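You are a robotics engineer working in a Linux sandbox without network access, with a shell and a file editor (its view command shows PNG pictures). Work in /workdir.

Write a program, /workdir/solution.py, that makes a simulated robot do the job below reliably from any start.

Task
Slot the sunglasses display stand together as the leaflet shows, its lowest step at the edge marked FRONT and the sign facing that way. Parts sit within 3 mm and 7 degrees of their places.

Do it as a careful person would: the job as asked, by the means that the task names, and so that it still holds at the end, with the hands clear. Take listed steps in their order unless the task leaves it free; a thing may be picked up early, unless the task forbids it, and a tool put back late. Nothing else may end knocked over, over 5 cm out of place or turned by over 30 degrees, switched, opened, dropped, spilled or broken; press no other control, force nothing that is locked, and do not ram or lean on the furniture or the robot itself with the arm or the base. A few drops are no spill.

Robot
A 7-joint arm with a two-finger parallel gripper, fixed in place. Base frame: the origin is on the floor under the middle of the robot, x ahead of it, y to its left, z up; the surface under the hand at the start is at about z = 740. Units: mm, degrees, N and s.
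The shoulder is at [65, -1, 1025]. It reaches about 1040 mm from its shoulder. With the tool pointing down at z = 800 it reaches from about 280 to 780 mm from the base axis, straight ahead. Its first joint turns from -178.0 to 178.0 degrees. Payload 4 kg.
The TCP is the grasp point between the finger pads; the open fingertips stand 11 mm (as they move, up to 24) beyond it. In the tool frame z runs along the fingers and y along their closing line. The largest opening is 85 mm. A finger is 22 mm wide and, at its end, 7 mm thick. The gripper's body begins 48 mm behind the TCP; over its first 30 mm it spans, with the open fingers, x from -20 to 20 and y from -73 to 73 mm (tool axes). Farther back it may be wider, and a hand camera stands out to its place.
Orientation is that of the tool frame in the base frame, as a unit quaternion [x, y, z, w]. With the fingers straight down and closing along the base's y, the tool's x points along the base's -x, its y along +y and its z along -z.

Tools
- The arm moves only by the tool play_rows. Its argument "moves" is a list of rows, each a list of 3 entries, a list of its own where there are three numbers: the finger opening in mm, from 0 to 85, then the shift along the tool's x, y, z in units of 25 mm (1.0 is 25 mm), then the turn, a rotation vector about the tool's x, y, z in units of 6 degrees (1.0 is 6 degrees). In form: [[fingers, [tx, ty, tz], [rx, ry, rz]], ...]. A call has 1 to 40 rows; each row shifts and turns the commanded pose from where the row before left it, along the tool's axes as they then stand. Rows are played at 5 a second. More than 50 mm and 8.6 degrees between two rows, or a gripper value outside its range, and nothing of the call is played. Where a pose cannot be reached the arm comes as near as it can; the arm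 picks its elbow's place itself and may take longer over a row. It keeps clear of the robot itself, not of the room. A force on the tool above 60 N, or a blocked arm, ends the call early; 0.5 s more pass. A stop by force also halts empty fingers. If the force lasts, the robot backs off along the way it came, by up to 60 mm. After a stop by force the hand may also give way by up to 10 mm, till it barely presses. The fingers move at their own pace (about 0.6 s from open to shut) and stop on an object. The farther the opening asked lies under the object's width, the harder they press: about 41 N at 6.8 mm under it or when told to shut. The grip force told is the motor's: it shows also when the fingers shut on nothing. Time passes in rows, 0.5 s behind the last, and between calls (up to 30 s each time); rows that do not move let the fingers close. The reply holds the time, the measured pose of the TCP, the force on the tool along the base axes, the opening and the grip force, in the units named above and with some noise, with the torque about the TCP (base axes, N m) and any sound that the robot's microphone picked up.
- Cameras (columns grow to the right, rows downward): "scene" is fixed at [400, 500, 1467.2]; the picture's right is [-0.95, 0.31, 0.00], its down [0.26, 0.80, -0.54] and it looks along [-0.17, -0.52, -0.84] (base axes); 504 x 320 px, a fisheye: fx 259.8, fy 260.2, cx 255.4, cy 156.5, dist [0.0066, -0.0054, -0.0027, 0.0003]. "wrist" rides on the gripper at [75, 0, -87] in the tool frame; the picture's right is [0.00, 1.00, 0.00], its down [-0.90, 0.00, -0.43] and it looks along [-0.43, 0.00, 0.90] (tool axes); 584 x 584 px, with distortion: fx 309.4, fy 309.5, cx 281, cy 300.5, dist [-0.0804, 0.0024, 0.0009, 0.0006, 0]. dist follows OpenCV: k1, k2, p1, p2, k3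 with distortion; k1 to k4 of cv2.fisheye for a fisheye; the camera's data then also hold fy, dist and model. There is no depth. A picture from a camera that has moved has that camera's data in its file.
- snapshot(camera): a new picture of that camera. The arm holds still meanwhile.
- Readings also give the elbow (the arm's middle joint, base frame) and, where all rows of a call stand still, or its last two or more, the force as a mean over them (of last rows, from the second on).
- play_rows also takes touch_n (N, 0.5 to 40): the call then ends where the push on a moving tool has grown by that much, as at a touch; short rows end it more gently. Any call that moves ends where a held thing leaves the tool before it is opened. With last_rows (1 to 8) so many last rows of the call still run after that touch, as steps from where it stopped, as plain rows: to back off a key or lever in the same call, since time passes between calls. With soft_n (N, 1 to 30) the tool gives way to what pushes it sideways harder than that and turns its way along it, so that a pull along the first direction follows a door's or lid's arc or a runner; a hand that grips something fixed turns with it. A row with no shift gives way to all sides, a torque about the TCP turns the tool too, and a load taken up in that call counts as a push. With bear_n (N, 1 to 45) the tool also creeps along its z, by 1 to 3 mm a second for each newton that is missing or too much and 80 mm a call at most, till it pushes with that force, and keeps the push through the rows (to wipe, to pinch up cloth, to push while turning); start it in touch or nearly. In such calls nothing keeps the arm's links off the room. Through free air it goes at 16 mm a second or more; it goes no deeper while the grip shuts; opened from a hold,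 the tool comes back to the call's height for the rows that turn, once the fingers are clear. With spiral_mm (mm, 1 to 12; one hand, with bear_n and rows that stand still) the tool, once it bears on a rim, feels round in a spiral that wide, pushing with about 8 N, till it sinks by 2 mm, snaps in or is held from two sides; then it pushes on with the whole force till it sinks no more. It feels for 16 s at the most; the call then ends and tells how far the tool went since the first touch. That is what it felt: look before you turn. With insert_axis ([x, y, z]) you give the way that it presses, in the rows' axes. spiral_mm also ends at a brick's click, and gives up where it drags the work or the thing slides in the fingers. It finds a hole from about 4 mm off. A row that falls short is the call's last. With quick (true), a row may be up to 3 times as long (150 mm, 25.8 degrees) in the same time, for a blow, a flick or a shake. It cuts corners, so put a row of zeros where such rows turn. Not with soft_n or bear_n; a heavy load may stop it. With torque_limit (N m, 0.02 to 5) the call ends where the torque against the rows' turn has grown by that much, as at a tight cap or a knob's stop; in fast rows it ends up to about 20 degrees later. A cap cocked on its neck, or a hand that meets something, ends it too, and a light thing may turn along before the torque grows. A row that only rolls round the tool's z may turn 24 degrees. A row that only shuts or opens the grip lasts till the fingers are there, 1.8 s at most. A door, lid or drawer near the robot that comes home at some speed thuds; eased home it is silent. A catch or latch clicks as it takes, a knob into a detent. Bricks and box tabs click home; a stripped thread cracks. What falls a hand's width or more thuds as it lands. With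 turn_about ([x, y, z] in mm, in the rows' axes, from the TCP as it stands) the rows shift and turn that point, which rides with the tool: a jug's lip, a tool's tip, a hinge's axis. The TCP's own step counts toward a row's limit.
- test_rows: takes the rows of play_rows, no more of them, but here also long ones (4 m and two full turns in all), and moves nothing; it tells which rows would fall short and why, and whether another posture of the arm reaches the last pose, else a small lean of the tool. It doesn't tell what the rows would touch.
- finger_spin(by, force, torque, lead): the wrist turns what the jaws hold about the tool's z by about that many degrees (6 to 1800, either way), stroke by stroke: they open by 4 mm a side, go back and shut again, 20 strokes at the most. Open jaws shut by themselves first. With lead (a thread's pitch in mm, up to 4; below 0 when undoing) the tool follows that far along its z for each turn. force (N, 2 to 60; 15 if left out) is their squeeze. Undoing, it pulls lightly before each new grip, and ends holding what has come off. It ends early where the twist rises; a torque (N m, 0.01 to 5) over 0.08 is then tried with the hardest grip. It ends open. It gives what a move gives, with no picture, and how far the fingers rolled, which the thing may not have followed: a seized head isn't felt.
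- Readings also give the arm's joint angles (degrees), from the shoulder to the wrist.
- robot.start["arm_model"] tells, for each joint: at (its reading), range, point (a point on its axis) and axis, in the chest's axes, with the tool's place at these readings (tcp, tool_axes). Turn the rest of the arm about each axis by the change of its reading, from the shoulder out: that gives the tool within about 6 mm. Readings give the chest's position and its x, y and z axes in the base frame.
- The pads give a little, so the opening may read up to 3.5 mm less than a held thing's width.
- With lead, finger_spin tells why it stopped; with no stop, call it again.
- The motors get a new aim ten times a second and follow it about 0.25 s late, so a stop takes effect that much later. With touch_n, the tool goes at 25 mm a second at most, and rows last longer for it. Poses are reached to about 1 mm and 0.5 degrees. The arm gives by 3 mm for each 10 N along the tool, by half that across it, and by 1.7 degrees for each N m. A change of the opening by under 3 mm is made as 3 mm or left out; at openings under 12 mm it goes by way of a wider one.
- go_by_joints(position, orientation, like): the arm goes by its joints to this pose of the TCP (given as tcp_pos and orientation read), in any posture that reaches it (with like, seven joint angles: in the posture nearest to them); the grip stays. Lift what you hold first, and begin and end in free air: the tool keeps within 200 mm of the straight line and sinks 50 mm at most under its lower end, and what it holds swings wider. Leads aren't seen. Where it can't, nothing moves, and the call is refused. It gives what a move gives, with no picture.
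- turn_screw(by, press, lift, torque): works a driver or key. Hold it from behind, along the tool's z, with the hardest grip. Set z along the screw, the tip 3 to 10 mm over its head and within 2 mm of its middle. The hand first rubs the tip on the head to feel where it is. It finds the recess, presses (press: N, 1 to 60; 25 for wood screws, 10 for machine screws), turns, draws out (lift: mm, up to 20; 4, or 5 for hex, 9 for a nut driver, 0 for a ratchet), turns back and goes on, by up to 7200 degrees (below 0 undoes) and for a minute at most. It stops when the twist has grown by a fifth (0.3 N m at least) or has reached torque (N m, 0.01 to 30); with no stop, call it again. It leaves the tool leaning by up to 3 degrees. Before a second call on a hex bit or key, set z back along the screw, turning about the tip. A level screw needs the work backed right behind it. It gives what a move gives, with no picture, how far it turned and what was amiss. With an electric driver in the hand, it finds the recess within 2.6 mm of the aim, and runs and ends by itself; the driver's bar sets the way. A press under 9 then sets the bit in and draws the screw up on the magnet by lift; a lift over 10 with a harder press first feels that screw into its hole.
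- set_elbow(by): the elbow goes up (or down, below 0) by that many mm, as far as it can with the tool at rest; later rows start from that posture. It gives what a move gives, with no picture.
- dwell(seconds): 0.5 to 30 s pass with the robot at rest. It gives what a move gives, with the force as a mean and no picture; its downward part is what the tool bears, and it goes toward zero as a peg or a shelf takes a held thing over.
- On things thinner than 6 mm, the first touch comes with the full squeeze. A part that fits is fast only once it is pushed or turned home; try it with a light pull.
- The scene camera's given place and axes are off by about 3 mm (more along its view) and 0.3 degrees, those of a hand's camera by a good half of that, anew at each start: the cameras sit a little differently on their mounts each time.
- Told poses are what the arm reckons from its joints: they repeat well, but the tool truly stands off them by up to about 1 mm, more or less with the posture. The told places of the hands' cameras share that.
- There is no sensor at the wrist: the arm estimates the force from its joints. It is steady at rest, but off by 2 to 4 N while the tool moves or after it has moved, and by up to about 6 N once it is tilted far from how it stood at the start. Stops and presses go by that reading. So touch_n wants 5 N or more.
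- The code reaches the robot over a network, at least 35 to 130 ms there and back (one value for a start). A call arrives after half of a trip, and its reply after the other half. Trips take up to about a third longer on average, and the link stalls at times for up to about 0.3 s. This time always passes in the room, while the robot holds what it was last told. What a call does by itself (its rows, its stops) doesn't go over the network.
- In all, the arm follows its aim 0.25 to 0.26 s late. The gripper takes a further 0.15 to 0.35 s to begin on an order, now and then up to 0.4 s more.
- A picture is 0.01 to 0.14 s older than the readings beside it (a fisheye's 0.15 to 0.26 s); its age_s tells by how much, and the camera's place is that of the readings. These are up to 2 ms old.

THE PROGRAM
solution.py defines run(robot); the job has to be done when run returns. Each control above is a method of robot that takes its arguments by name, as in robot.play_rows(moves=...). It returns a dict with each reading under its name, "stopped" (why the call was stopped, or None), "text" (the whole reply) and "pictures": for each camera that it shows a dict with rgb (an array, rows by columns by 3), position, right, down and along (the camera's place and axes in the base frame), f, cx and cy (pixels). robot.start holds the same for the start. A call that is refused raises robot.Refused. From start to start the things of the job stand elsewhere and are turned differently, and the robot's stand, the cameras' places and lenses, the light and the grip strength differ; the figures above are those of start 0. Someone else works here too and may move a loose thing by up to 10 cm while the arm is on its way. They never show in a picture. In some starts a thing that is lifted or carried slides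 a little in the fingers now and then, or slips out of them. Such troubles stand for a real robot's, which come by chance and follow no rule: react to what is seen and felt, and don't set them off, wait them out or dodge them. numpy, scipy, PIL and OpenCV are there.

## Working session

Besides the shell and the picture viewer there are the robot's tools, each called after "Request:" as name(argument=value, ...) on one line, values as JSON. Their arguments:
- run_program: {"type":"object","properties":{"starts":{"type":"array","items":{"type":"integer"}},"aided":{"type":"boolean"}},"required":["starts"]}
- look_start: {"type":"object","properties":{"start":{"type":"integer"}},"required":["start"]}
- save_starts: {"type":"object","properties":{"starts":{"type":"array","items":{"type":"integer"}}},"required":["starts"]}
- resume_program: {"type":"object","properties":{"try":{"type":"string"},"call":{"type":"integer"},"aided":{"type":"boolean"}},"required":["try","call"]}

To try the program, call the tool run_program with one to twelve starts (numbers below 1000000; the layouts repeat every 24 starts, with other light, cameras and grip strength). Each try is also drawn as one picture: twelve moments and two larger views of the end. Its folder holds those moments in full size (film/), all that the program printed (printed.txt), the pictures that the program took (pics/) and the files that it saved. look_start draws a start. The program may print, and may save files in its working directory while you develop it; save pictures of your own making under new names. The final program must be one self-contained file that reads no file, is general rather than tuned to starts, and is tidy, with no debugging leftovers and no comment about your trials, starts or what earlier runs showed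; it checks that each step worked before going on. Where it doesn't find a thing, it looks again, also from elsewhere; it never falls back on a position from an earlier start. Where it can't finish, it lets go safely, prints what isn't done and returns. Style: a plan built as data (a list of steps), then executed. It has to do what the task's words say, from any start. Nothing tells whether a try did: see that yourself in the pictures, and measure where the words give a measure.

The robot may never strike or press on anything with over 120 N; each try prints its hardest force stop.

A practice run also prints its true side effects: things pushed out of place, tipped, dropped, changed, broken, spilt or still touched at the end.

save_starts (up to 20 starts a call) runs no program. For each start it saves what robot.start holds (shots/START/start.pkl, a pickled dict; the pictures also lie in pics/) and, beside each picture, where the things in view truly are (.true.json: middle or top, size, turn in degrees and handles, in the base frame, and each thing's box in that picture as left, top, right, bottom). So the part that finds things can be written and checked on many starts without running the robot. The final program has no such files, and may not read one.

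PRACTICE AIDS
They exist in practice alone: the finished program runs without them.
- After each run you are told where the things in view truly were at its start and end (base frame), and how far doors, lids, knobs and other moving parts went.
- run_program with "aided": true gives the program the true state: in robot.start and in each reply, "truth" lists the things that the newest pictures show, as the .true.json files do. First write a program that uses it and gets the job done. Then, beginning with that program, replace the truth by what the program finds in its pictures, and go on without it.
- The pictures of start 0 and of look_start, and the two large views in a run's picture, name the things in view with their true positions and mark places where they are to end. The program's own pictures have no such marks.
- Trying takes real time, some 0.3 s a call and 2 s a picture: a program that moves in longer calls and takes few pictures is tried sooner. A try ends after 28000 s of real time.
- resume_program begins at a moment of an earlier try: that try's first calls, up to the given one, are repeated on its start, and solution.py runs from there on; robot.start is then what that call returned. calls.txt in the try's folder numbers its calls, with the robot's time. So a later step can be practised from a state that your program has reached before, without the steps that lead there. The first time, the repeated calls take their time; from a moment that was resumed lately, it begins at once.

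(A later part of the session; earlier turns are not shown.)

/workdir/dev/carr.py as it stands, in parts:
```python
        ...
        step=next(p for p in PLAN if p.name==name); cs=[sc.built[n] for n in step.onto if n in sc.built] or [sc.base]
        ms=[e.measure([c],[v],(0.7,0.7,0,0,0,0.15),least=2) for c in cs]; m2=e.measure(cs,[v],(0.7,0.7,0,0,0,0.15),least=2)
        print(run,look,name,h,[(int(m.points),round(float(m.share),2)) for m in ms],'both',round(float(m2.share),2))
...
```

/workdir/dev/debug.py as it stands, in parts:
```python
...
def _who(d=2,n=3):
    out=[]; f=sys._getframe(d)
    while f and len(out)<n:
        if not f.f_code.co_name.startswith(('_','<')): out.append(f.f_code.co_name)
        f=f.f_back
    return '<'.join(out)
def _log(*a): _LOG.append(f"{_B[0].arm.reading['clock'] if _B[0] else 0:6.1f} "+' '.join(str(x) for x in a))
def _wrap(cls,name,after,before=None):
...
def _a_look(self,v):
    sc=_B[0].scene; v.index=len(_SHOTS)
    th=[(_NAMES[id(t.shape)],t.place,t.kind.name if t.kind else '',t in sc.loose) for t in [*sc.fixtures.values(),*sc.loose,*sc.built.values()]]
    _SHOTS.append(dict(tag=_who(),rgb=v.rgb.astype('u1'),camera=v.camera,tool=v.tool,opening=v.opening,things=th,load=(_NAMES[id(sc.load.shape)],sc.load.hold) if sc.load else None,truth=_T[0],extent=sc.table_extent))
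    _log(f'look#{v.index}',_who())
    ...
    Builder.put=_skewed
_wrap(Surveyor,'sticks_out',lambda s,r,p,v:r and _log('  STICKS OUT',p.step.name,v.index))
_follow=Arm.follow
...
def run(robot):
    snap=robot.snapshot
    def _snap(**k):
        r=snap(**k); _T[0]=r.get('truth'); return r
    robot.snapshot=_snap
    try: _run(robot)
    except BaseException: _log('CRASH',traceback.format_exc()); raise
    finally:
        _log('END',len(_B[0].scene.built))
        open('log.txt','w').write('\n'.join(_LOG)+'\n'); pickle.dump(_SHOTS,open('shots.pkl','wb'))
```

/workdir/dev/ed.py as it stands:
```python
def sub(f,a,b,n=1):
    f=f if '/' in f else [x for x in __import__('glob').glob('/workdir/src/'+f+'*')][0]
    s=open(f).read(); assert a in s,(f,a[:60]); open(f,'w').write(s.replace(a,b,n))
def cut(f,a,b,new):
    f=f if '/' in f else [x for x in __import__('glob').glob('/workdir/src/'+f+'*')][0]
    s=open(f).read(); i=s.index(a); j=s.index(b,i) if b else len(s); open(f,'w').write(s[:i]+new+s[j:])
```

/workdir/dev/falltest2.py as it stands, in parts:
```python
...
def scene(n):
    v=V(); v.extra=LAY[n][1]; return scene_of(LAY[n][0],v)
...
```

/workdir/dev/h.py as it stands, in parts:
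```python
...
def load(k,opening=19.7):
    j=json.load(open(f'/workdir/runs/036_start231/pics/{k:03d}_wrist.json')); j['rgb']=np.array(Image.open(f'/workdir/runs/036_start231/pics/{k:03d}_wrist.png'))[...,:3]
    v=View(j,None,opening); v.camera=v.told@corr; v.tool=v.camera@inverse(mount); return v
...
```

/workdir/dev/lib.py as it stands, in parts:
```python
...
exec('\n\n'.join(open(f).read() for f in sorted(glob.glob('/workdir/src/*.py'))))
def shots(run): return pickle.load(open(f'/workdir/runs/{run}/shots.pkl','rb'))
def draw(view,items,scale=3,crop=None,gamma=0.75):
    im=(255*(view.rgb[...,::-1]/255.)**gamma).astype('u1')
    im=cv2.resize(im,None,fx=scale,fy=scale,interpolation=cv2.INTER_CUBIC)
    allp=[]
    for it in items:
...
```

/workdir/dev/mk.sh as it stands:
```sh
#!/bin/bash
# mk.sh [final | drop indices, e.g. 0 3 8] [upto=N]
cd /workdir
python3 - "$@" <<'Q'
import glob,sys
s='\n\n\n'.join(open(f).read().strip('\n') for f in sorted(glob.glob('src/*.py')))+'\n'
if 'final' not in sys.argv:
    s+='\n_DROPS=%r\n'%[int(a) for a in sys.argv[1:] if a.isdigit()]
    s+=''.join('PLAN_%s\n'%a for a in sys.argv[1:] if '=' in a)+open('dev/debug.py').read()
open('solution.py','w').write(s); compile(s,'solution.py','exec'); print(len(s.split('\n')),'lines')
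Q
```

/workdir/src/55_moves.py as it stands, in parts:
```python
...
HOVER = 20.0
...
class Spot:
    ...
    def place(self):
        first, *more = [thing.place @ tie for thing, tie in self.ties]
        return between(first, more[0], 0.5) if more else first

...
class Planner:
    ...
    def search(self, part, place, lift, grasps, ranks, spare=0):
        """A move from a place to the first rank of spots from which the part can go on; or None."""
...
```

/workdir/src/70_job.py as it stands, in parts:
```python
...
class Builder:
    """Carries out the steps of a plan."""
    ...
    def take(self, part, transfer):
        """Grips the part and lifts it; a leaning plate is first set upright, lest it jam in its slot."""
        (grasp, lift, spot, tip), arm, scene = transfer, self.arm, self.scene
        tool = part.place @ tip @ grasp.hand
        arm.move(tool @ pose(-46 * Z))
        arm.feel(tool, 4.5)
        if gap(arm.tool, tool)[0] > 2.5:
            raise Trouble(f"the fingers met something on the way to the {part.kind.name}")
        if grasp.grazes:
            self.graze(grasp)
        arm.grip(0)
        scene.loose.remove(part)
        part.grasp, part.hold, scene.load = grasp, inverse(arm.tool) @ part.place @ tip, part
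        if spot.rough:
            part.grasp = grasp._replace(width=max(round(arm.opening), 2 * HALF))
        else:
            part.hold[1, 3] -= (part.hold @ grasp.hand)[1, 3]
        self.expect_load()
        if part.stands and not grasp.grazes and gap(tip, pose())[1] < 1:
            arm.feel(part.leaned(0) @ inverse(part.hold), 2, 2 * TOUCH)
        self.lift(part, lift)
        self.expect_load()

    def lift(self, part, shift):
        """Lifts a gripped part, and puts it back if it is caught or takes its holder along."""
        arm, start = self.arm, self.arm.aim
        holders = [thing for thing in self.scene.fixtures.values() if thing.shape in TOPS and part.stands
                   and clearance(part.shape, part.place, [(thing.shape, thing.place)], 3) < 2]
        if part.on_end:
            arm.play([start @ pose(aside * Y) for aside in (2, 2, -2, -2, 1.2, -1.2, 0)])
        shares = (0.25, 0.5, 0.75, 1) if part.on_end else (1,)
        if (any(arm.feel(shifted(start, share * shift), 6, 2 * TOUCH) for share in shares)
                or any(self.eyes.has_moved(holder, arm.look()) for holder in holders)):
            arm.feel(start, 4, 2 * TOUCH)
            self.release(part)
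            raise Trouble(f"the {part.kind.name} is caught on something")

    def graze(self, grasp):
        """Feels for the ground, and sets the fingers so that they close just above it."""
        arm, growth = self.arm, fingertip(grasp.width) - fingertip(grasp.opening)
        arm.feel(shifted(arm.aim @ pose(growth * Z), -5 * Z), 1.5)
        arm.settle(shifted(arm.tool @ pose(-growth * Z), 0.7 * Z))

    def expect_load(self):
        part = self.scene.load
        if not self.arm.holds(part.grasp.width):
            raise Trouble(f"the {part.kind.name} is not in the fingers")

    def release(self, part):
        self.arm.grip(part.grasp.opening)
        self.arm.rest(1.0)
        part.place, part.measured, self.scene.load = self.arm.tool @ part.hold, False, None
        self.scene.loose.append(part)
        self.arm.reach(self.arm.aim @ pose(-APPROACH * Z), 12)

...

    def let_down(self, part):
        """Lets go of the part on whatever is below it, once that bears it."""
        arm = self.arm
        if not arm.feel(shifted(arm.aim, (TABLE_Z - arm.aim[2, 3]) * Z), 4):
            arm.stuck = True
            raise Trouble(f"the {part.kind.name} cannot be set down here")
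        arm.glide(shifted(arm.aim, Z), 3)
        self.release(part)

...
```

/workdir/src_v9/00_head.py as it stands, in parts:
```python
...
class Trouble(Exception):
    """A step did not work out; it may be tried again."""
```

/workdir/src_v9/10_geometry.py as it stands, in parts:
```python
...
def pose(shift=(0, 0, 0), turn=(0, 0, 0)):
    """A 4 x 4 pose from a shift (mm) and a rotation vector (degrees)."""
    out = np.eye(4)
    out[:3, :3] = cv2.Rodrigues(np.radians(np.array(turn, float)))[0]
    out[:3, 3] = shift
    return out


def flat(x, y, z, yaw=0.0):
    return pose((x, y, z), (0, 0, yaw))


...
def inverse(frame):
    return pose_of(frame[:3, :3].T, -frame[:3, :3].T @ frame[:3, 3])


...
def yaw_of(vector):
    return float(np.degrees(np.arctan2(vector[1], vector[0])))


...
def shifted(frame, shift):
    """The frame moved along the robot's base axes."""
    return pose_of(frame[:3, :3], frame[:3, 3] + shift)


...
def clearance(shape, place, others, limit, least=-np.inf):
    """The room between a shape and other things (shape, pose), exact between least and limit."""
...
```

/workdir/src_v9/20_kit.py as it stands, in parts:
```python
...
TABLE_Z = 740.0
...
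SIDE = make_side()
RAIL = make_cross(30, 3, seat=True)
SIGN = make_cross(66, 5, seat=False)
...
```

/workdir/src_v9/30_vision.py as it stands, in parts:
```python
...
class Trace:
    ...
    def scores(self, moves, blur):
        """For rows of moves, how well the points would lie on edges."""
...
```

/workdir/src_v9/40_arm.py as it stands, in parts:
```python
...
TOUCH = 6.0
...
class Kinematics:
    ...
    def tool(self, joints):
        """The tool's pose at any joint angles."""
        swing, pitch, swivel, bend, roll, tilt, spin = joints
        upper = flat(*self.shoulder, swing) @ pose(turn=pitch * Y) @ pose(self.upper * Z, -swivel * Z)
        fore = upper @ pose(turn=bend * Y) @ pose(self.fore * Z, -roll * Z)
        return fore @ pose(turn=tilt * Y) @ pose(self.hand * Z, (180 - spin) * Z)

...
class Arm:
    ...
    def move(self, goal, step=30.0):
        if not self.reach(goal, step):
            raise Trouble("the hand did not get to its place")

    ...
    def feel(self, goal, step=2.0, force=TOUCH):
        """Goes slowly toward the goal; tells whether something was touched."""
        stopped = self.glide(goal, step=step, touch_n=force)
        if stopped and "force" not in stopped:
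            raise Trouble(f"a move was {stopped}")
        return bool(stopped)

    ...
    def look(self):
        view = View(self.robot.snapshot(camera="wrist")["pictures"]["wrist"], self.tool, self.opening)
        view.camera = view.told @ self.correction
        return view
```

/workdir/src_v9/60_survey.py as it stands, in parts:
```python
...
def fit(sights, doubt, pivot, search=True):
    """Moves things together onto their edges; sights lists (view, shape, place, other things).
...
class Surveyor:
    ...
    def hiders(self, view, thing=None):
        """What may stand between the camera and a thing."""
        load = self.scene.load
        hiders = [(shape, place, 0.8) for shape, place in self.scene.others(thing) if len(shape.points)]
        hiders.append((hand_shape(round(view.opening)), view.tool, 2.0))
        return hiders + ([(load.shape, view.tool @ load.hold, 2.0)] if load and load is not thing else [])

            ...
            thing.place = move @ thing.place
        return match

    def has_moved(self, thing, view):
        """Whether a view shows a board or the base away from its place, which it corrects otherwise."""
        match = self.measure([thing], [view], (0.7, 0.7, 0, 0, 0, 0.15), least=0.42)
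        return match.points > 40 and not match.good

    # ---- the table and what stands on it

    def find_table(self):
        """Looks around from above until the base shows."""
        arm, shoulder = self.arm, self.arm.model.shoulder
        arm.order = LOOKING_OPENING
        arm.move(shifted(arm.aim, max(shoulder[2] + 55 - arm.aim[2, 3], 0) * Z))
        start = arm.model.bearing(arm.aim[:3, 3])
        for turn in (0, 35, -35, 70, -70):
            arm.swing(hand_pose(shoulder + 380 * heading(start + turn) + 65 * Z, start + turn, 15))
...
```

```bash
cd /workdir; cat > dev/leanstat.py <<'Q'
import glob,re,sys
for f in sorted(glob.glob('/workdir/runs/0[3-9]*/log.txt')):
    run=f.split('/')[-2]
    if int(run[:3])<int(sys.argv[1]) or run[:3]=='044': continue
    L=open(f).read().split('\n'); name=None
    for i,l in enumerate(L):
        m=re.search(r'transfer (.*?) lean (\[.*?\]) > (\[.*?\]) w (\d+) .*tcp in part (\[.*?\]).* to (\w+)',l)
        if m: name=m.group(1); g=m.groups(); tries=0; hold=[]
        if not name or 'side' not in name or g[-1]!='stand': continue
        if re.search(r'\d   hold ',l): hold.append(l.split('hold')[1].strip())
        if 'glide<lower<put 3' in l: F=l.split('F')[1].split('w')[0]
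        if 'glide<lower<put' in l: F2=l.split('F')[1].split('w')[0]
        if '  lower ' in l: tries+=1; low=l.split()[-1]
        bad='does not sit' in l
        if bad or 'DONE' in l:
            s=next((x.split('settle side')[1] for x in L[i:] if 'settle side True' in x),'') if bad else ''
            fits=[x.split('SIDE 1')[1] for x in L[max(i-25,0):i] if 'fit shows_home SIDE' in x]
            if bad or 'all' in sys.argv: print('BAD' if bad else 'ok ',run[4:],name[:5],g[2],g[3],g[4],'tries',tries,low,hold[-1] if hold else '',F2,s, fits[0] if fits and 'fits' in sys.argv else '')
            name=None
Q
python3 dev/leanstat.py 35 | cut -c1-220; python3 dev/leanstat.py 35 all | grep -c ok; python3 dev/leanstat.py 47 all fits| grep "^ok" | cut -c1-220
```

```text
BAD start215 right [25.  0.] 24 [ 66.  -1. 162.] tries 1 -0.2 [-0.02 -0.46 -0.03] [ 0.19 -0.15  0.26]  [1.5, -1.4, 3.7]   True [494.1 394.7 832.1] up [-0.    0.07  1.  ] 
BAD start216 left  [20.  0.] 24 [ 66.  -1. 162.] tries 1 1.3 [ 1.41  0.22 -1.03] [ 0.01 -0.47 -0.05]  [2.5, -0.3, 0.2]   True [289.1 528.  830.9] up [0.   0.07 1.  ] 
BAD start219 left  [25.  0.] 24 [ 66.  -1. 162.] tries 1 1.6 [-0.25  0.07 -1.97] [-0.21  0.03 -0.06]  [1.5, 1.1, 1.7]   True [317.3 570.  832.3] up [-0.   -0.05  1.  ] 
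BAD start225 right [20.  0.] 24 [ 66.  -1. 162.] tries 1 -0.1 [ 0.    0.06 -0.07] [0.04 0.02 0.12]  [0.1, 0.6, 1.9]   True [487.5 403.4 831.3] up [ 0.   -0.06  1.  ] 
BAD start237 left  [25.  0.] 24 [ 66.  -1. 162.] tries 1 -0.1 [-0.02  0.46 -0.07] [ 0.04  0.41 -0.34]  [-1.8, -0.7, 1.7]   True [579.1 179.8 832.1] up [ 0.   -0.06  1.  ] 
BAD start239 right [25.  0.] 24 [ 66.  -1. 162.] tries 2 1.5 [ 0.12 -0.04  0.12] [0.02 0.04 0.14]  [0.2, 3.8, 3.3]   True [492.6 395.4 832.6] up [0.01 0.04 1.  ] 
BAD start240 right [25.  0.] 24 [ 66.  -1. 162.] tries 1 1.0 [ 0.43 -0.16 -1.17] [-0.06  0.4  -0.27]  [0.4, 0.6, 0.2]   True [386.9 430.5 833.3] up [0.01 0.06 1.  ] 
BAD start244 left  [25.  0.] 24 [ 66.  -1. 162.] tries 1 1.8 [ 1.31  0.11 -1.25] [-0.07  0.08 -0.21]  [-0.8, -0.6, 3.6]   True [281.4 465.5 832.5] up [-0.   -0.06  1.  ] 
BAD start245 left  [15.  0.] 24 [ 66.  -1. 162.] tries 1 1.9 [ 0.9  -0.36 -1.72] [-0.17  0.04  0.07]  [2.1, 0.9, 3.9]   True [428.  458.5 831.2] up [-0.    0.05  1.  ] 
BAD start269 left  [15.  0.] 24 [ 66.  -1. 162.] tries 1 0.0 [-0.2  -0.2  -0.26] [ 0.07 -0.02  0.01]  [-0.9, -0.4, 3.2]   True [423.6 465.5 831.9] up [-0.01 -0.07  1.  ] 
BAD start270 right [40. -0.] 68 [ 44. -19. 120.] tries 3 1.9 [0.04 0.1  0.01] [ 0.13  0.12 -0.03]  [-0.6, 1.5, 2.3]   True [441.5 366.1 832.4] up [0.   0.06 1.  ] 
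BAD start272 left  [5. 0.] 24 [ 66.   0. 162.] tries 1 1.3 [-0.11  0.6  -1.04] [ 0.06 -0.17  0.17]  [-0.7, -0.2, 1.9]   True [423.3 467.9 831.2] up [-0.01 -0.07  1.  ] 
BAD start273 right [25.  0.] 24 [ 66.  -1. 162.] tries 3 -0.1 [-0.11 -0.07 -0.15] [ 0.14 -0.09 -0.18]  [-0.6, 1.4, 5.7]   True [493.5 393.3 830.7] up [-0.    0.07  1.  ] 
BAD start274 left  [25.  0.] 24 [ 66.  -1. 162.] tries 1 2.4 [ 0.05 -0.01  0.1 ] [0.   0.06 0.02]  [0.4, 1.3, 2.0]   True [359.3 529.5 831. ] up [0.   0.07 1.  ] 
BAD start274 left  [0. 0.] 24 [ 66.  -0. 162.] tries 1 -0.9 [-0.02  0.21 -0.21] [-0.1   0.   -0.03]  [-0.9, -0.3, 2.2]   True [359.9 529.6 830.8] up [0.   0.07 1.  ] 
BAD start276 left  [25.  0.] 24 [ 66.  -1. 162.] tries 1 1.5 [ 0.04 -0.13 -2.1 ] [-0.34  0.32 -0.03]  [-0.6, 0.2, 1.0]   True [289.5 529.5 831.6] up [0.   0.07 1.  ] 
BAD start276 left  [15.  0.] 24 [ 66.   1. 162.] tries 1 -0.7 [ 0.08  0.38 -0.  ] [ 0.05  0.06 -0.  ]  [-0.7, -0.2, 2.2]   True [289.7 529.6 831.4] up [0.   0.07 1.  ] 
108
ok  start267 left  [25.  0.] 24 [ 66.  -1. 162.] tries 1 1.6 [ 1.65  0.01 -1.45] [-0.17 -0.45  0.05]  [0.4, 0.8, 3.2]    [-0.25 -0.    0.59 -0.4   0.18 -0.21] 189 0.86 0.67 ok
ok  start267 right [25.  0.] 24 [ 66.  -1. 162.] tries 1 2.1 [ 1.14  0.08 -1.86] [ 0.09  0.16 -0.18]  [1.8, 2.1, 3.4]    [ 0.1   0.04  0.66 -0.27  0.01 -0.32] 299 0.92 0.68 ok
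ok  start268 left  [10.  0.] 24 [ 66.   0. 162.] tries 1 1.4 [ 0.2   0.75 -1.39] [ 0.29 -0.26 -0.01]  [-0.5, -0.2, 4.1]    [ 0.29 -0.29  1.58 -0.09 -0.34 -0.33] 335 0.89 0.87 ok
ok  start268 right [25.  0.] 24 [ 66.  -1. 162.] tries 1 0.7 [-0.12  0.37 -0.12] [-0.01  0.16 -0.09]  [-3.0, 0.8, 2.3]    [-0.    0.63  0.45 -0.22  0.1   0.16] 191 0.82 0.74 ok
ok  start269 left  [15.  0.] 24 [ 66.   1. 162.] tries 1 0.2 [ 0.8   0.13 -0.74] [ 0.31 -0.19  0.27]  [-0.2, -2.6, 0.6]    [-0.07 -0.03  0.97 -0.18 -0.32 -0.34] 310 0.88 0.84 ok
ok  start269 right [20.  0.] 24 [ 66.  -1. 162.] tries 1 1.5 [ 0.29 -0.07  0.22] [-0.21 -0.73  0.17]  [-2.1, 0.0, 1.4]    [-0.26  0.08  0.68  0.13  0.18  0.29] 290 0.78 0.69 ok
ok  start270 left  [25.  0.] 24 [ 66.  -1. 162.] tries 1 -0.0 [0.09 0.05 0.03] [ 0.03  0.26 -0.2 ]  [0.4, 1.1, 2.6]    [0.14 0.05 1.05 0.23 0.02 0.42] 286 0.83 0.75 ok
ok  start270 right [25.  0.] 24 [ 66.  -1. 162.] tries 1 0.0 [ 0.08 -0.77  0.06] [-0.16 -0.46  0.17]  [0.2, 1.4, 3.0]    [ 0.1   0.13  0.5  -0.18  0.03 -0.02] 174 0.9 0.71 ok
ok  start270 left  [-40.  -0.] 68 [ 44. -19. 120.] tries 1 0.6 [ 1.03  0.39 -0.78] [-0.03 -0.71  0.22]  [-1.1, 0.7, 1.6]    [-0.1  -0.33  0.13  0.13 -0.26 -0.77] 411 0.87 0.75 ok
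ok  start270 right [15.  0.] 24 [ 66.  -1. 162.] tries 1 -0.2 [-0.09  0.18 -0.14] [-0.08 -1.24  0.96]  [0.3, 2.1, 0.6]    [-0.01  0.42  0.95  0.06  0.03  0.27] 304 0.88 0.74 ok
ok  start271 left  [10.  0.] 24 [ 66.   0. 162.] tries 1 0.8 [-0.05 -0.16 -0.03] [ 0.02 -0.01  0.04]  [1.5, -2.4, 1.6]    [-0.12 -0.05  0.36 -0.03 -0.11 -0.32] 328 0.89 0.83 ok
ok  start271 right [20.  0.] 24 [ 66.  -1. 162.] tries 1 1.5 [ 2.06  0.05 -1.34] [-0.16 -0.07  0.07]  [1.2, -0.4, 2.3]    [-0.38  0.27  0.29 -0.08  0.25  0.32] 289 0.75 0.72 ok
ok  start272 left  [25.  0.] 24 [ 66.  -1. 162.] tries 1 1.5 [ 0.76 -0.05 -3.18] [-0.31  0.42 -0.17]  [-0.9, -0.5, 1.6]    [ 0.37 -0.01  1.72 -0.25  0.03 -0.04] 313 0.93 0.9 ok
ok  start272 right [20.  0.] 24 [ 66.  -1. 162.] tries 1 1.5 [ 1.56  0.07 -1.11] [ 0.03  0.02 -0.05]  [-1.8, -0.1, 3.2]    [-0.17 -0.37  0.64  0.13  0.18  0.2 ] 290 0.74 0.65 ok
ok  start273 left  [20.  0.] 24 [ 66.  -1. 162.] tries 1 0.7 [ 0.76  0.33 -0.47] [ 0.06 -0.26 -0.07]  [-0.8, 1.8, 4.4]    [-0.02 -0.12  0.86 -0.16  0.15 -0.16] 292 0.73 0.72 ok
ok  start273 right [25.  0.] 24 [ 66.   1. 162.] tries 1 1.6 [ 1.85  0.47 -3.35] [ 0.38 -0.02  0.23]  [-2.4, -0.3, 3.7]    [-0.29 -0.14  0.76  0.65  0.02  0.31] 313 0.87 0.69 ok
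ok  start274 left  [0. 0.] 24 [ 66.   0. 162.] tries 1 0.4 [ 0.73  0.16 -2.02] [-0.08 -0.14 -0.17]  [-1.2, 0.1, 3.3]    [ 0.13  0.46  1.14 -0.   -0.16  0.01] 366 0.93 0.87 ok
ok  start274 right [25.  0.] 24 [ 66.  -1. 162.] tries 1 0.8 [-0.04  0.09 -0.06] [-0.   -0.07  0.09]  [0.9, 0.6, 2.3]    [ 0.18  0.5   0.58 -0.42 -0.16  0.09] 282 0.83 0.67 ok
ok  start275 left  [0. 0.] 24 [ 66.  -0. 162.] tries 1 2.2 [-0.02  0.31  0.04] [ 0.17 -0.    0.02]  [-1.1, 0.6, 4.4]    [ 0.09 -0.3   0.98  0.11 -0.26 -0.22] 366 0.92 0.9 ok
ok  start275 right [25.  0.] 24 [ 66.  -1. 162.] tries 1 1.0 [ 0.37  0.6  -1.33] [-0.07  0.18 -0.1 ]  [2.0, 0.6, 6.7]    [-0.33 -0.11  0.77 -0.53  0.22 -0.24] 312 0.92 0.81 ok
ok  start276 left  [0. 0.] 24 [ 66.   0. 162.] tries 1 0.4 [ 0.8  -0.05 -1.15] [-0.02 -0.01 -0.2 ]  [-0.5, 0.3, 1.1]    [ 0.08  0.35  0.87  0.   -0.11 -0.03] 368 0.95 0.87 ok
ok  start276 right [25.  0.] 24 [ 66.  -1. 162.] tries 1 -0.5 [-0.19 -0.03 -0.22] [ 0.06 -0.08  0.01]  [0.6, 1.0, 0.1]    [ 0.16 -0.1   0.87 -1.59 -0.11 -1.06] 207 0.84 0.79 ok
ok  start278 left  [20.  0.] 24 [ 66.  -1. 162.] tries 1 1.0 [ 1.15  0.19 -0.57] [-0.06 -0.54  0.06]  [0.0, -1.8, 2.5]    [-0.1   0.11  1.29  0.22  0.17  0.08] 293 0.77 0.67 ok
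ok  start278 right [25.  0.] 24 [ 66.  -1. 162.] tries 1 -0.3 [ 0.34 -0.4   0.24] [0.04 0.09 0.14]  [0.9, -0.6, 3.1]    [-0.47  0.02  1.    0.28  0.17  0.59] 285 0.84 0.76 ok
```

```bash
cd /workdir/dev; python3 - <<'Q'
s=open('carr.py').read()
i=s.index("        ms=[e.measure"); j=s.index("    del S")
s=s[:i]+'''        if 'side' in name: continue
        sh=(step.kind.entry+HOVER-float(h))*Z; out=[]
        for way in (0*sh,sh):
            piv=flat(*(cs[0].middle+way),yaw_of(cs[0].place[:,0]))
            m=fit([(v,c.shape,shifted(c.place,way),e.hiders(v,c)) for c in cs],(1.5,1.5,3,2,2,0.5),piv)[1]; out.append((int(m.points),round(float(m.share),2),round(float(m.score),2)))
        print(run,look,name,h,out)
'''+s[j:]
open('carr2.py','w').write(s)
Q
python3 carr2.py
```

```text
032_start109 64 sign 10.2 [(0, 0.0, 0.0), (0, 0.0, 0.0)]
032_start128 24 middle rail 6.4 [(282, 0.86, 1.21), (312, 0.37, 0.47)]
033_start113 91 sign 16.5 [(236, 0.6, 0.87), (363, 0.33, 0.47)]
033_start113 92 sign 16.4 [(250, 0.56, 0.81), (364, 0.31, 0.43)]
033_start113 93 sign 16.4 [(204, 0.57, 0.82), (332, 0.23, 0.35)]
033_start113 94 sign 16.5 [(249, 0.55, 0.8), (294, 0.2, 0.29)]
033_start113 95 sign 16.4 [(239, 0.6, 0.86), (285, 0.15, 0.21)]
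033_start113 107 sign 14.2 [(262, 0.54, 0.73), (431, 0.26, 0.35)]
033_start113 108 sign 14.6 [(272, 0.66, 0.85), (427, 0.29, 0.36)]
033_start113 109 sign 14.5 [(277, 0.64, 0.86), (353, 0.21, 0.27)]
033_start113 110 sign 14.7 [(258, 0.63, 0.88), (379, 0.23, 0.3)]
033_start113 111 sign 14.6 [(271, 0.68, 0.9), (432, 0.25, 0.32)]
033_start126 123 sign 13.9 [(264, 0.86, 1.17), (369, 0.33, 0.46)]
034_start206 31 middle rail 13.8 [(302, 0.91, 1.34), (330, 0.65, 0.81)]
035_start216 85 sign 28.4 [(256, 0.9, 1.25), (305, 0.57, 0.76)]
035_start218 59 sign 14.4 [(281, 0.91, 1.22), (395, 0.29, 0.39)]
041_start233 22 middle rail 14.8 [(309, 0.86, 1.25), (322, 0.43, 0.51)]
041_start233 23 middle rail 15.0 [(309, 0.84, 1.24), (320, 0.38, 0.45)]
041_start236 54 sign 14.8 [(267, 0.8, 1.16), (355, 0.35, 0.46)]
041_start240 97 sign 22.7 [(257, 0.79, 1.1), (365, 0.39, 0.52)]
041_start240 98 sign 22.2 [(247, 0.78, 1.09), (355, 0.37, 0.51)]
041_start240 99 sign 22.2 [(242, 0.79, 1.12), (350, 0.37, 0.51)]
043_start240 69 sign 25.3 [(281, 0.87, 1.29), (390, 0.43, 0.56)]
043_start240 70 sign 15.6 [(277, 0.8, 1.15), (397, 0.38, 0.52)]
043_start244 35 middle rail 13.8 [(285, 0.84, 1.11), (318, 0.59, 0.72)]
043_start245 36 middle rail 15.6 [(328, 0.88, 1.25), (333, 0.5, 0.56)]
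043_start245 37 middle rail 15.8 [(331, 0.85, 1.21), (335, 0.49, 0.52)]
047_start268 60 sign 14.0 [(259, 0.85, 1.2), (397, 0.39, 0.52)]
047_start270 31 top rail 8.0 [(281, 0.44, 0.55), (379, 0.59, 0.66)]
```

```bash
cd /workdir/dev; cat > e2.py <<'Q'
from ed import *
sub('60','''    # ---- the table and what stands on it
''','''    def sides_came_along(self, part, shift):
        """Whether a plate that was lifted from its place by this shift has taken the sides with it."""
        def match(way):
            sights = [(view, SIDE, shifted(side.place, way), self.hiders(view, side)) for side in sides]
            pivot = flat(*sides[0].middle + way, yaw_of(sides[0].place[:, 0]))
            return fit(sights, (1.5, 1.5, 3, 2, 2, 0.5), pivot)[1]

        sides = [side for side in self.scene.built.values() if side.shape is SIDE]
        if not part.stands or clearance(part.shape, part.place, [(SIDE, side.place) for side in sides], 3) > 2:
            return False
        view = self.arm.look()
        lifted = match(shift)
        return lifted.points > 80 and lifted.score > max(match(0 * shift).score, 0.5)

    # ---- the table and what stands on it
''')
cut('70','        if (any(arm.feel(shifted(start, share','    def graze(self','''        if (any(arm.feel(shifted(start, share * shift), 6, 2 * TOUCH) for share in shares)
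                or any(self.eyes.has_moved(holder, arm.look()) for holder in holders)
                or self.eyes.sides_came_along(part, shift)):
            self.put_back(part, start)

    def put_back(self, part, start):
        """Brings a part that is caught back to where it was lifted from, and lets go of it."""
        self.arm.feel(start, 4, 2 * TOUCH)
        self.release(part)
        raise Trouble(f"the {part.kind.name} is caught on something")

''')
sub('70','''            self.expect_load()
            arm.move(shifted(arm.aim, (home[2, 3] - arm.aim[2, 3]) * Z + spot.rise), 5)
''','''            self.back_out(part, (home[2, 3] - arm.aim[2, 3]) * Z + spot.rise)
''')
sub('70','''    def let_down(self, part):''','''    def back_out(self, part, shift):
        """Lifts a part that did not go in, unless it has jammed in the sides."""
        start, part.place = self.arm.aim, self.arm.tool @ part.hold
        self.expect_load()
        self.arm.move(shifted(start, shift), 5)
        if self.eyes.sides_came_along(part, shift):
            self.put_back(part, start)

    def let_down(self, part):''')
s=open('/workdir/dev/debug.py').read()
s=s.replace("_wrap(Surveyor,'sticks_out'","""if 'PLAN_tilt' in globals():
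    _TL=set(); _mh=Builder.measure_hold; _lw=Builder.lower
    def _tilted(self,part,view):
        k=len(self.scene.built)
        if part.shape in (RAIL,SIGN) and k not in _TL and _who(2,4).count('aim_at') and part.grasp.width==6:
            if not getattr(part,'tilted',0):
                _mh(self,part,view); a=np.random.default_rng(int(abs(self.arm.tool[0,3]*1000))%100000).choice((-1,1))*PLAN_tilt
                c=pose(14*Z); part.hold=c@pose(turn=a*Y)@inverse(c)@part.hold; part.tilted=1; _log('TILTED',a)
        else: _mh(self,part,view)
    def _lowered(self,home,spot):
        if getattr(self.scene.load,'tilted',0):
            _TL.add(len(self.scene.built)); p=self.scene.load; p.tilted=0; r=_lw(self,home,spot); return False
        return _lw(self,home,spot)
    Builder.measure_hold=_tilted; Builder.lower=_lowered
_wrap(Surveyor,'sides_came_along',lambda s,r,p,v:r and _log('  CAME ALONG'))
_wrap(Surveyor,'sticks_out'""")
s=s.replace("_log('END',len(_B[0].scene.built))","import resource; _log('END',len(_B[0].scene.built),'peak MB',resource.getrusage(resource.RUSAGE_SELF).ru_maxrss//1024)")
s=s.replace("rgb=v.rgb.astype('u1')","rgb=cv2.imencode('.png',v.rgb.astype('u1'))[1]")
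open('/workdir/dev/debug.py','w').write(s)
s=open('/workdir/dev/lib.py').read()
s=s.replace("def shots(run): return pickle.load(open(f'/workdir/runs/{run}/shots.pkl','rb'))","""def shots(run):
    S=pickle.load(open(f'/workdir/runs/{run}/shots.pkl','rb'))
    for s in S:
        if 'rgb' in s and s['rgb'].ndim<3: s['rgb']=cv2.imdecode(s['rgb'],1)
    return S""")
open('/workdir/dev/lib.py','w').write(s)
Q
python3 e2.py; grep -n "def clearance" -A28 ../src/10_geometry.py; cat ../src/35_finding.py
```

```text
180:def clearance(shape, place, others, limit, least=-np.inf):
181-    """The room between a shape and other things (shape, pose), exact between least and limit."""
182-    for other, where in others:
183-        if limit < least:
184-            break
185-        relative = inverse(where) @ place
186-        middle = apply(relative, shape.middle)
187-        if np.linalg.norm(middle - middle.clip(other.low, other.high)) < shape.radius + limit:
188-            limit = other.nearness(apply(relative, shape.skin), limit)
189-            limit = shape.nearness(apply(inverse(relative), other.skin), limit)
190-    return limit
# ---------------------------------------------------------------- finding things by colour

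# Ranges of log(red / green), log(green / blue) and log(green), each against the table's colour.
COLOURS = {
    "table": ((-0.13, 0.05), (-0.08, 0.12), (-0.9, 0.3)),
    "brown": ((0.2, 0.62), (-0.1, 0.25), (-1.4, -0.12)),
    "wood": ((0.1, 0.45), (0.09, 0.4), (-0.3, 2)),
    "white": ((0.03, 0.2), (-0.2, 0.06), (0.08, 2)),
    "cream": ((0.1, 0.26), (-0.2, 0.08), (-0.1, 2)),
    "teal": ((-2, -0.19), (-0.25, 0.3), (-3, 0.15)),
    "grey": ((0.06, 0.23), (-0.2, 0.1), (-4, -0.3)),
    "black": ((0.0, 0.45), (-0.2, 0.5), (-4, -1.1)),
    "red": ((0.66, 4), (-0.4, 0.7), (-2.0, 0.3)),
    "yellow": ((0.0, 0.62), (0.72, 5), (-1.0, 2)),
    "blue": ((-3, 0.05), (-3, -0.33), (-2, 0.4)),
}
CLIPPED = 248
CELL = 4.0


def level_points(z):
    x, y = np.meshgrid(np.arange(-400, 1100, CELL), np.arange(-900, 1100, CELL))
    return np.dstack([x, y, np.full(x.shape, z)])


class Palette:
    """Tells colours apart in any light, by comparing them with the green table."""

    def __init__(self, view):
        rgb = view.rgb.reshape(-1, 3)
        red, green, blue = np.log(rgb + 4).T
        plain = (rgb[:, 1] > 70) & (rgb.max(1) < CLIPPED) & (green - red < 0.35) & (green > blue)
        plain[0] = True
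        greenest = np.percentile((green - red)[plain], 85, method="lower")
        self.table = np.median(rgb[plain & (np.abs(green - red - greenest) < 0.04)], axis=0)

    @functools.lru_cache(16)
    def tones(self, view):
        """The measures of COLOURS for each pixel.

        Where red is clipped, the other two tell: little green is red, much blue is white, little
        blue is wood or yellow, and what lies between is glare of no known colour. Yellow that
        is washed out by glare still differs from wood in being less red.
        """
        rgb = cv2.GaussianBlur(view.rgb, (0, 0), 0.7)
        red, green, blue = cv2.split(np.log((rgb + 4) / (self.table + 4)))
        warmth, depth, clipped = red - green, green - blue, rgb > CLIPPED
        depth = np.where(clipped[..., 1], np.maximum(1.5 * depth, -0.15), depth)
        guess = np.where((depth > -0.08) & (depth < 0.09), np.inf, np.maximum(warmth, 0.15))
        guess[(green < -0.1) & (depth < 0.09)] = 1
        warmth = np.where(clipped[..., 0], guess, warmth)
        depth[(warmth > 0) & (depth > np.maximum(warmth + 0.155, 0.24)) & (green > -0.25)] += 0.5
        return cv2.merge([warmth, depth, green])

    def mask(self, view, *colours):
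        found = [cv2.inRange(self.tones(view), *np.array(COLOURS[c], float).T.copy()) for c in colours]
        return np.max(found, axis=0).astype(np.float32) / 255

    def share(self, view, points, *colours):
        """How many of the points show one of the colours."""
        return view.sample(self.mask(view, *colours), view.project(points)[None], 0).mean()

    def chart(self, views, colour, z):
        """Points of a level, and how much each shows the colour (1) or the bare table (-1)."""
        points = level_points(z)
        votes = np.array([view.sample(self.mask(view, colour) - self.mask(view, "table"),
                                      view.project(points), 0) for view in views])
        return points, (votes.sum(0) / np.maximum(np.abs(votes).sum(0), 1)).astype(np.float32)


def find_patches(palette, views, colour, z, inner, outer, yaws, count=1, area=None):
    """The best places for a rectangle of a colour within a rectangle of bare table.

    The rectangles are given as their ranges of x and y; area tells which points may be a place.
    """
    points, chart = palette.chart(views, colour, z)
    half = int(np.hypot(*np.abs(outer).max(1)) / CELL) + 1
    cells = np.dstack(np.meshgrid(*[np.arange(-half, half + 1) * CELL] * 2))
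    scores = []
    for yaw in yaws:
        local = cells @ flat(0, 0, 0, yaw)[:2, :2]
        core, whole = (((local > low) & (local < high)).all(-1)
                       for low, high in (np.transpose(inner), np.transpose(outer)))
        kernel = core / core.sum() - (whole & ~core) / (whole & ~core).sum()
        scores.append(cv2.filter2D(chart, -1, kernel, borderType=cv2.BORDER_CONSTANT))
    scores, places = np.array(scores) * (area(points) if area else 1), []
    for _ in range(count):
        turn, row, column = np.unravel_index(scores.argmax(), scores.shape)
        if scores[turn, row, column] > 0.85:
            places.append(flat(*points[row, column, :2], TABLE_Z, yaws[turn]))
        scores[:, np.linalg.norm(points - points[row, column], axis=2) < 250] = 0
    return places


def table_extent(palette, views, frame):
    """The lowest and highest x and y of the table that the views show, in the given frame."""
    points = level_points(TABLE_Z)
    chart = np.max([view.sample(palette.mask(view, "table"), view.project(points), 0) for view in views], 0)
    bare = cv2.morphologyEx((chart > 0.5).astype(np.uint8), cv2.MORPH_OPEN, np.ones((7, 7)))
    _, labels, stats, _ = cv2.connectedComponentsWithStats(bare)
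    large = 1 + np.flatnonzero(stats[1:, cv2.CC_STAT_AREA] > 0.1 * stats[1:, cv2.CC_STAT_AREA].max())
    local = apply(inverse(frame), points[np.isin(labels, large)])[:, :2]
    return np.percentile(local, (0.1, 99.9), axis=0)


class Blob:
    """A patch of one colour at about a given height, against which a convex outline can be tried."""

    def __init__(self, palette, view, pixels, z):
        self.view, self.area, self.centre = view, len(pixels), pixels.mean(0)
        self.point = view.on_level(self.centre, z)[0]
        pad = int(40 * view.focal[0] / np.linalg.norm(self.point - view.eye))
        self.corner = np.maximum(pixels.min(0) - pad, 0)
        right, bottom = pixels.max(0) + pad
        ground = palette.mask(view, "table") + 0.5 * palette.mask(view, "wood") + 0.15
        ground[view.rgb[..., 1] > CLIPPED] = 0
        self.worth = -ground[self.corner[1]:bottom, self.corner[0]:right]
        self.worth[tuple((pixels - self.corner).T[::-1])] = 0.85

    def outline(self, corners):
        return cv2.convexHull(self.view.project(corners).astype(np.float32))[:, 0]

    def covered(self, corners):
        """The worth of each pixel within the outline of these corners."""
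        inside = np.zeros(self.worth.shape, np.uint8)
        cv2.fillConvexPoly(inside, np.rint((self.outline(corners) - self.corner) * 16).astype(np.int32),
                           1, shift=4)
        return self.worth[inside > 0]

    def score(self, corners):
        """1 where the outline of these corners covers the blob and no background."""
        return self.covered(corners).sum() / (0.85 * self.area)

    def beyond(self, corners):
        """The share of the blob that lies outside the outline of these corners."""
        return 1 - (self.covered(corners) > 0).sum() / self.area


def outline_score(blobs, shape, place):
    corners = apply(place, shape.corners)
    return np.mean([blob.score(corners) for blob in blobs])


def find_blob(palette, view, colour, size, z, allowed):
    """The patch of a colour that suits a thing of this size (square mm) at an allowed place."""
    mask = cv2.morphologyEx(palette.mask(view, colour).astype(np.uint8), cv2.MORPH_OPEN, np.ones((3, 3)))
    count, labels, stats, centres = cv2.connectedComponentsWithStats(cv2.dilate(mask, np.ones((5, 5))))
    for label in sorted(range(1, count), key=lambda k: -stats[k, cv2.CC_STAT_AREA])[:12]:
        point = view.on_level(centres[label], z)[0]
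        pixels = np.argwhere((labels == label) & (mask > 0))[:, ::-1]
        area = len(pixels) * (apply(inverse(view.camera), point)[2] / view.focal[0]) ** 2
        if 0.15 * size < area < 2.5 * size and allowed(point):
            return Blob(palette, view, pixels, z)
    return None


def silhouette_places(blobs, shape, stances, levels):
    """Places of a convex thing whose outline fits the blobs, as (score, pose), the best first."""
    lead = max(blobs, key=lambda blob: blob.area)
    score = functools.partial(outline_score, blobs, shape)

    def centred(stance, level, yaw):
        z = level + apply(stance, shape.corners)[:, 2].mean()
        target = lead.view.on_level(lead.centre, z)[0]
        place = flat(*target[:2], level, yaw) @ stance
        moments = cv2.moments(lead.outline(apply(place, shape.corners)))
        seen = np.array([moments["m10"], moments["m01"]]) / max(moments["m00"], 1e-6)
        return shifted(place, target - lead.view.on_level(seen, z)[0])

    def polished(place):
        best = score(place)
        for size in (4.0, 4.0, 2.0, 2.0, 1.0, 1.0):
            middle = pose(apply(place, shape.middle))
            for step in size * np.vstack([np.eye(3), -np.eye(3)]):
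                tried = middle @ flat(step[0], step[1], 0, 2.5 * step[2]) @ inverse(middle) @ place
                if (value := score(tried)) > best:
                    best, place = value, tried
        return best, place

    found = []
    for stance, level in itertools.product(stances, levels):
        places = [centred(stance, level, yaw) for yaw in range(0, 360, 15)]
        values = np.array([score(place) for place in places])
        peaks = np.flatnonzero((values >= np.roll(values, 1)) & (values >= np.roll(values, -1)))
        found += [polished(places[k]) for k in sorted(peaks, key=lambda k: -values[k])[:3]]
    return sorted(found, key=lambda item: -item[0])


class PlateSearch:
    """Seeks the poses of a plate that cover the most worth in the pixels of some views.

    It handles many poses at once, as their axes and middles. A pose is either free, as when the
    plate leans on something, or grounded: lying or standing on a level.
    """

    def __init__(self, views, worths, shape, levels, random):
        self.views, self.worths, self.shape = views, worths, shape
        self.levels, self.random = levels, random
        self.face = (shape.face - shape.middle).astype(np.float32)
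        patches = []
        for view, worth in zip(views, worths):
            own = (worth > 0.3).astype(np.uint8)
            count, labels = cv2.connectedComponents(cv2.dilate(own, np.ones((11, 11))))
            patches += [(view, np.argwhere(labels * own == label)[:, ::-1]) for label in range(1, count)]
        patches = [patch for patch in patches if len(patch[1]) > 100]
        self.patches = sorted(patches, key=lambda patch: -len(patch[1]))[:8]

    def scores(self, axes, middles):
        foot = middles[:, 2] + (axes[:, 2] @ self.face.T).min(1) - TABLE_Z
        total = -0.05 * np.maximum(-foot, 0) - 0.002 * np.maximum(foot - 25, 0)
        for view, worth in zip(self.views, self.worths):
            back = inverse(view.camera)
            turned, centre = (back[:3, :3] @ axes).astype(np.float32), apply(back, middles)
            distance = np.linalg.norm(centre, axis=1)
            facing = np.abs((turned[:, :, 1] * centre).sum(1)) / distance + HALF / self.shape.middle[2]
            pixels = view.lens(self.face @ turned.transpose(0, 2, 1) + centre[:, None].astype(np.float32))
            size = facing * ((view.eye[2] - TABLE_Z) / distance) ** 2
            total += view.sample(worth, pixels, 0).mean(1) * size
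        return total

    def leading(self, axes, middles, count):
        best = np.argsort(-self.scores(axes, middles))[:count]
        return axes[best], middles[best]

    def guesses(self, view, pixels, grounded, count=1000):
        """Poses in which the plate's length runs through two of the pixels."""
        def now_and_then(values, chance):
            return values * (random.random(count) < chance) * (not grounded)

        random = self.random
        quarters = random.integers(4, size=count)
        if grounded:
            levels = self.levels(view.on_level(pixels.mean(0), TABLE_Z + BOARD_TOP)[0])
            heights = random.choice(levels, count) + np.where(quarters % 2, HALF, self.shape.middle[2])
        else:
            heights = TABLE_Z + HALF + 140 * random.random(count) ** 2.5
        rises = now_and_then(random.normal(0, 20, count), 0.5)
        first, last = (view.on_level(random.choice(pixels, count), heights + way * rises) for way in (-1, 1))
        x, y, z = (last - first).T
        angles = np.c_[np.arctan2(y, x), np.arctan2(-z, np.hypot(x, y)),
                       quarters * np.pi / 2 + now_and_then(random.normal(0, 0.4, count), 0.6)]
        spins = np.outer(now_and_then(random.uniform(-np.pi, np.pi, count), 0.3), Y)
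        turns = Rotation.from_euler("ZYX", angles) * Rotation.from_rotvec(spins)
        return turns.as_matrix(), (first + last) / 2

    def climb(self, axes, middles, sizes, grounded, brood=24):
        """Improves each pose by random steps of falling size."""
        count = len(axes)
        for size in sizes:
            steps = self.random.normal(0, size, (count, brood, 6))
            steps *= self.random.random(steps.shape) ** 1.5
            steps[:, 0] = 0
            axes, middles = np.repeat(axes, brood, 0), np.repeat(middles, brood, 0)
            steps = steps.reshape(-1, 2, 3) * ((1.5, 1, 1), (3, 1, 1)) @ axes.transpose(0, 2, 1)
            if grounded:
                steps *= ((1, 1, 0), (0, 0, 1))
            axes = Rotation.from_rotvec(steps[:, 1], degrees=True).as_matrix() @ axes
            middles = middles + steps[:, 0]
            best = np.arange(count) * brood + self.scores(axes, middles).reshape(count, brood).argmax(1)
            axes, middles = axes[best], middles[best]
        return axes, middles

    def places(self, grounded, count):
        """The best poses that differ from each other."""
        if not self.patches:
            return []
        starts = [self.leading(*self.guesses(*patch, grounded), 6) for patch in self.patches]
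        leads = [self.leading(*self.climb(*start, np.geomspace(25, 5, 12), grounded), 2) for start in starts]
        axes, middles = self.leading(*map(np.vstack, zip(*leads)), 8)
        hinges = (X, Y, Z) if grounded else (X, Y, Z, X - Z, X + Z)
        flips = [pose(turn=180 * unit(hinge))[:3, :3] for hinge in hinges]
        axes = np.vstack([axes] + [axes[:2] @ flip for flip in flips])
        middles = np.vstack([middles] + [middles[:2]] * len(flips))
        axes, middles = self.climb(axes, middles, np.geomspace(16, 1.5, 28), grounded)
        found = []
        for place in map(pose_of, *self.leading(axes, middles, len(axes))):
            if all(max(gap(place, other)) > 5 for other in found):
                found.append(place)
        return [place @ pose(-self.shape.middle) for place in found[:count]]
```

```bash
cd /workdir/dev; cat > e3.py <<'Q'
from ed import *
sub('35','''    scores = []
    for yaw in yaws:''','''    best, turns = np.zeros_like(chart), np.zeros_like(chart)
    for yaw in yaws:''')
cut('35','        scores.append(cv2.filter2D','    return places\n','''        score = cv2.filter2D(chart, -1, kernel, borderType=cv2.BORDER_CONSTANT)
        best, turns = np.maximum(best, score), np.where(score > best, yaw, turns)
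    best, places = best * (area(points) if area else 1), []
    for _ in range(count):
        cell = np.unravel_index(best.argmax(), best.shape)
        if best[cell] > 0.85:
            places.append(flat(*points[cell][:2], TABLE_Z, float(turns[cell])))
        best[np.linalg.norm(points - points[cell], axis=2) < 250] = 0
''')
sub('35','lru_cache(16)','lru_cache(10)')
Q
python3 e3.py; cd ..; awk 'length>110 {print FILENAME": "FNR": "$0}' src/*.py; dev/mk.sh tilt=9 upto=5
```

```text
src/60_survey.py: 143:         if not part.stands or clearance(part.shape, part.place, [(SIDE, side.place) for side in sides], 3) > 2:
2625 lines
```

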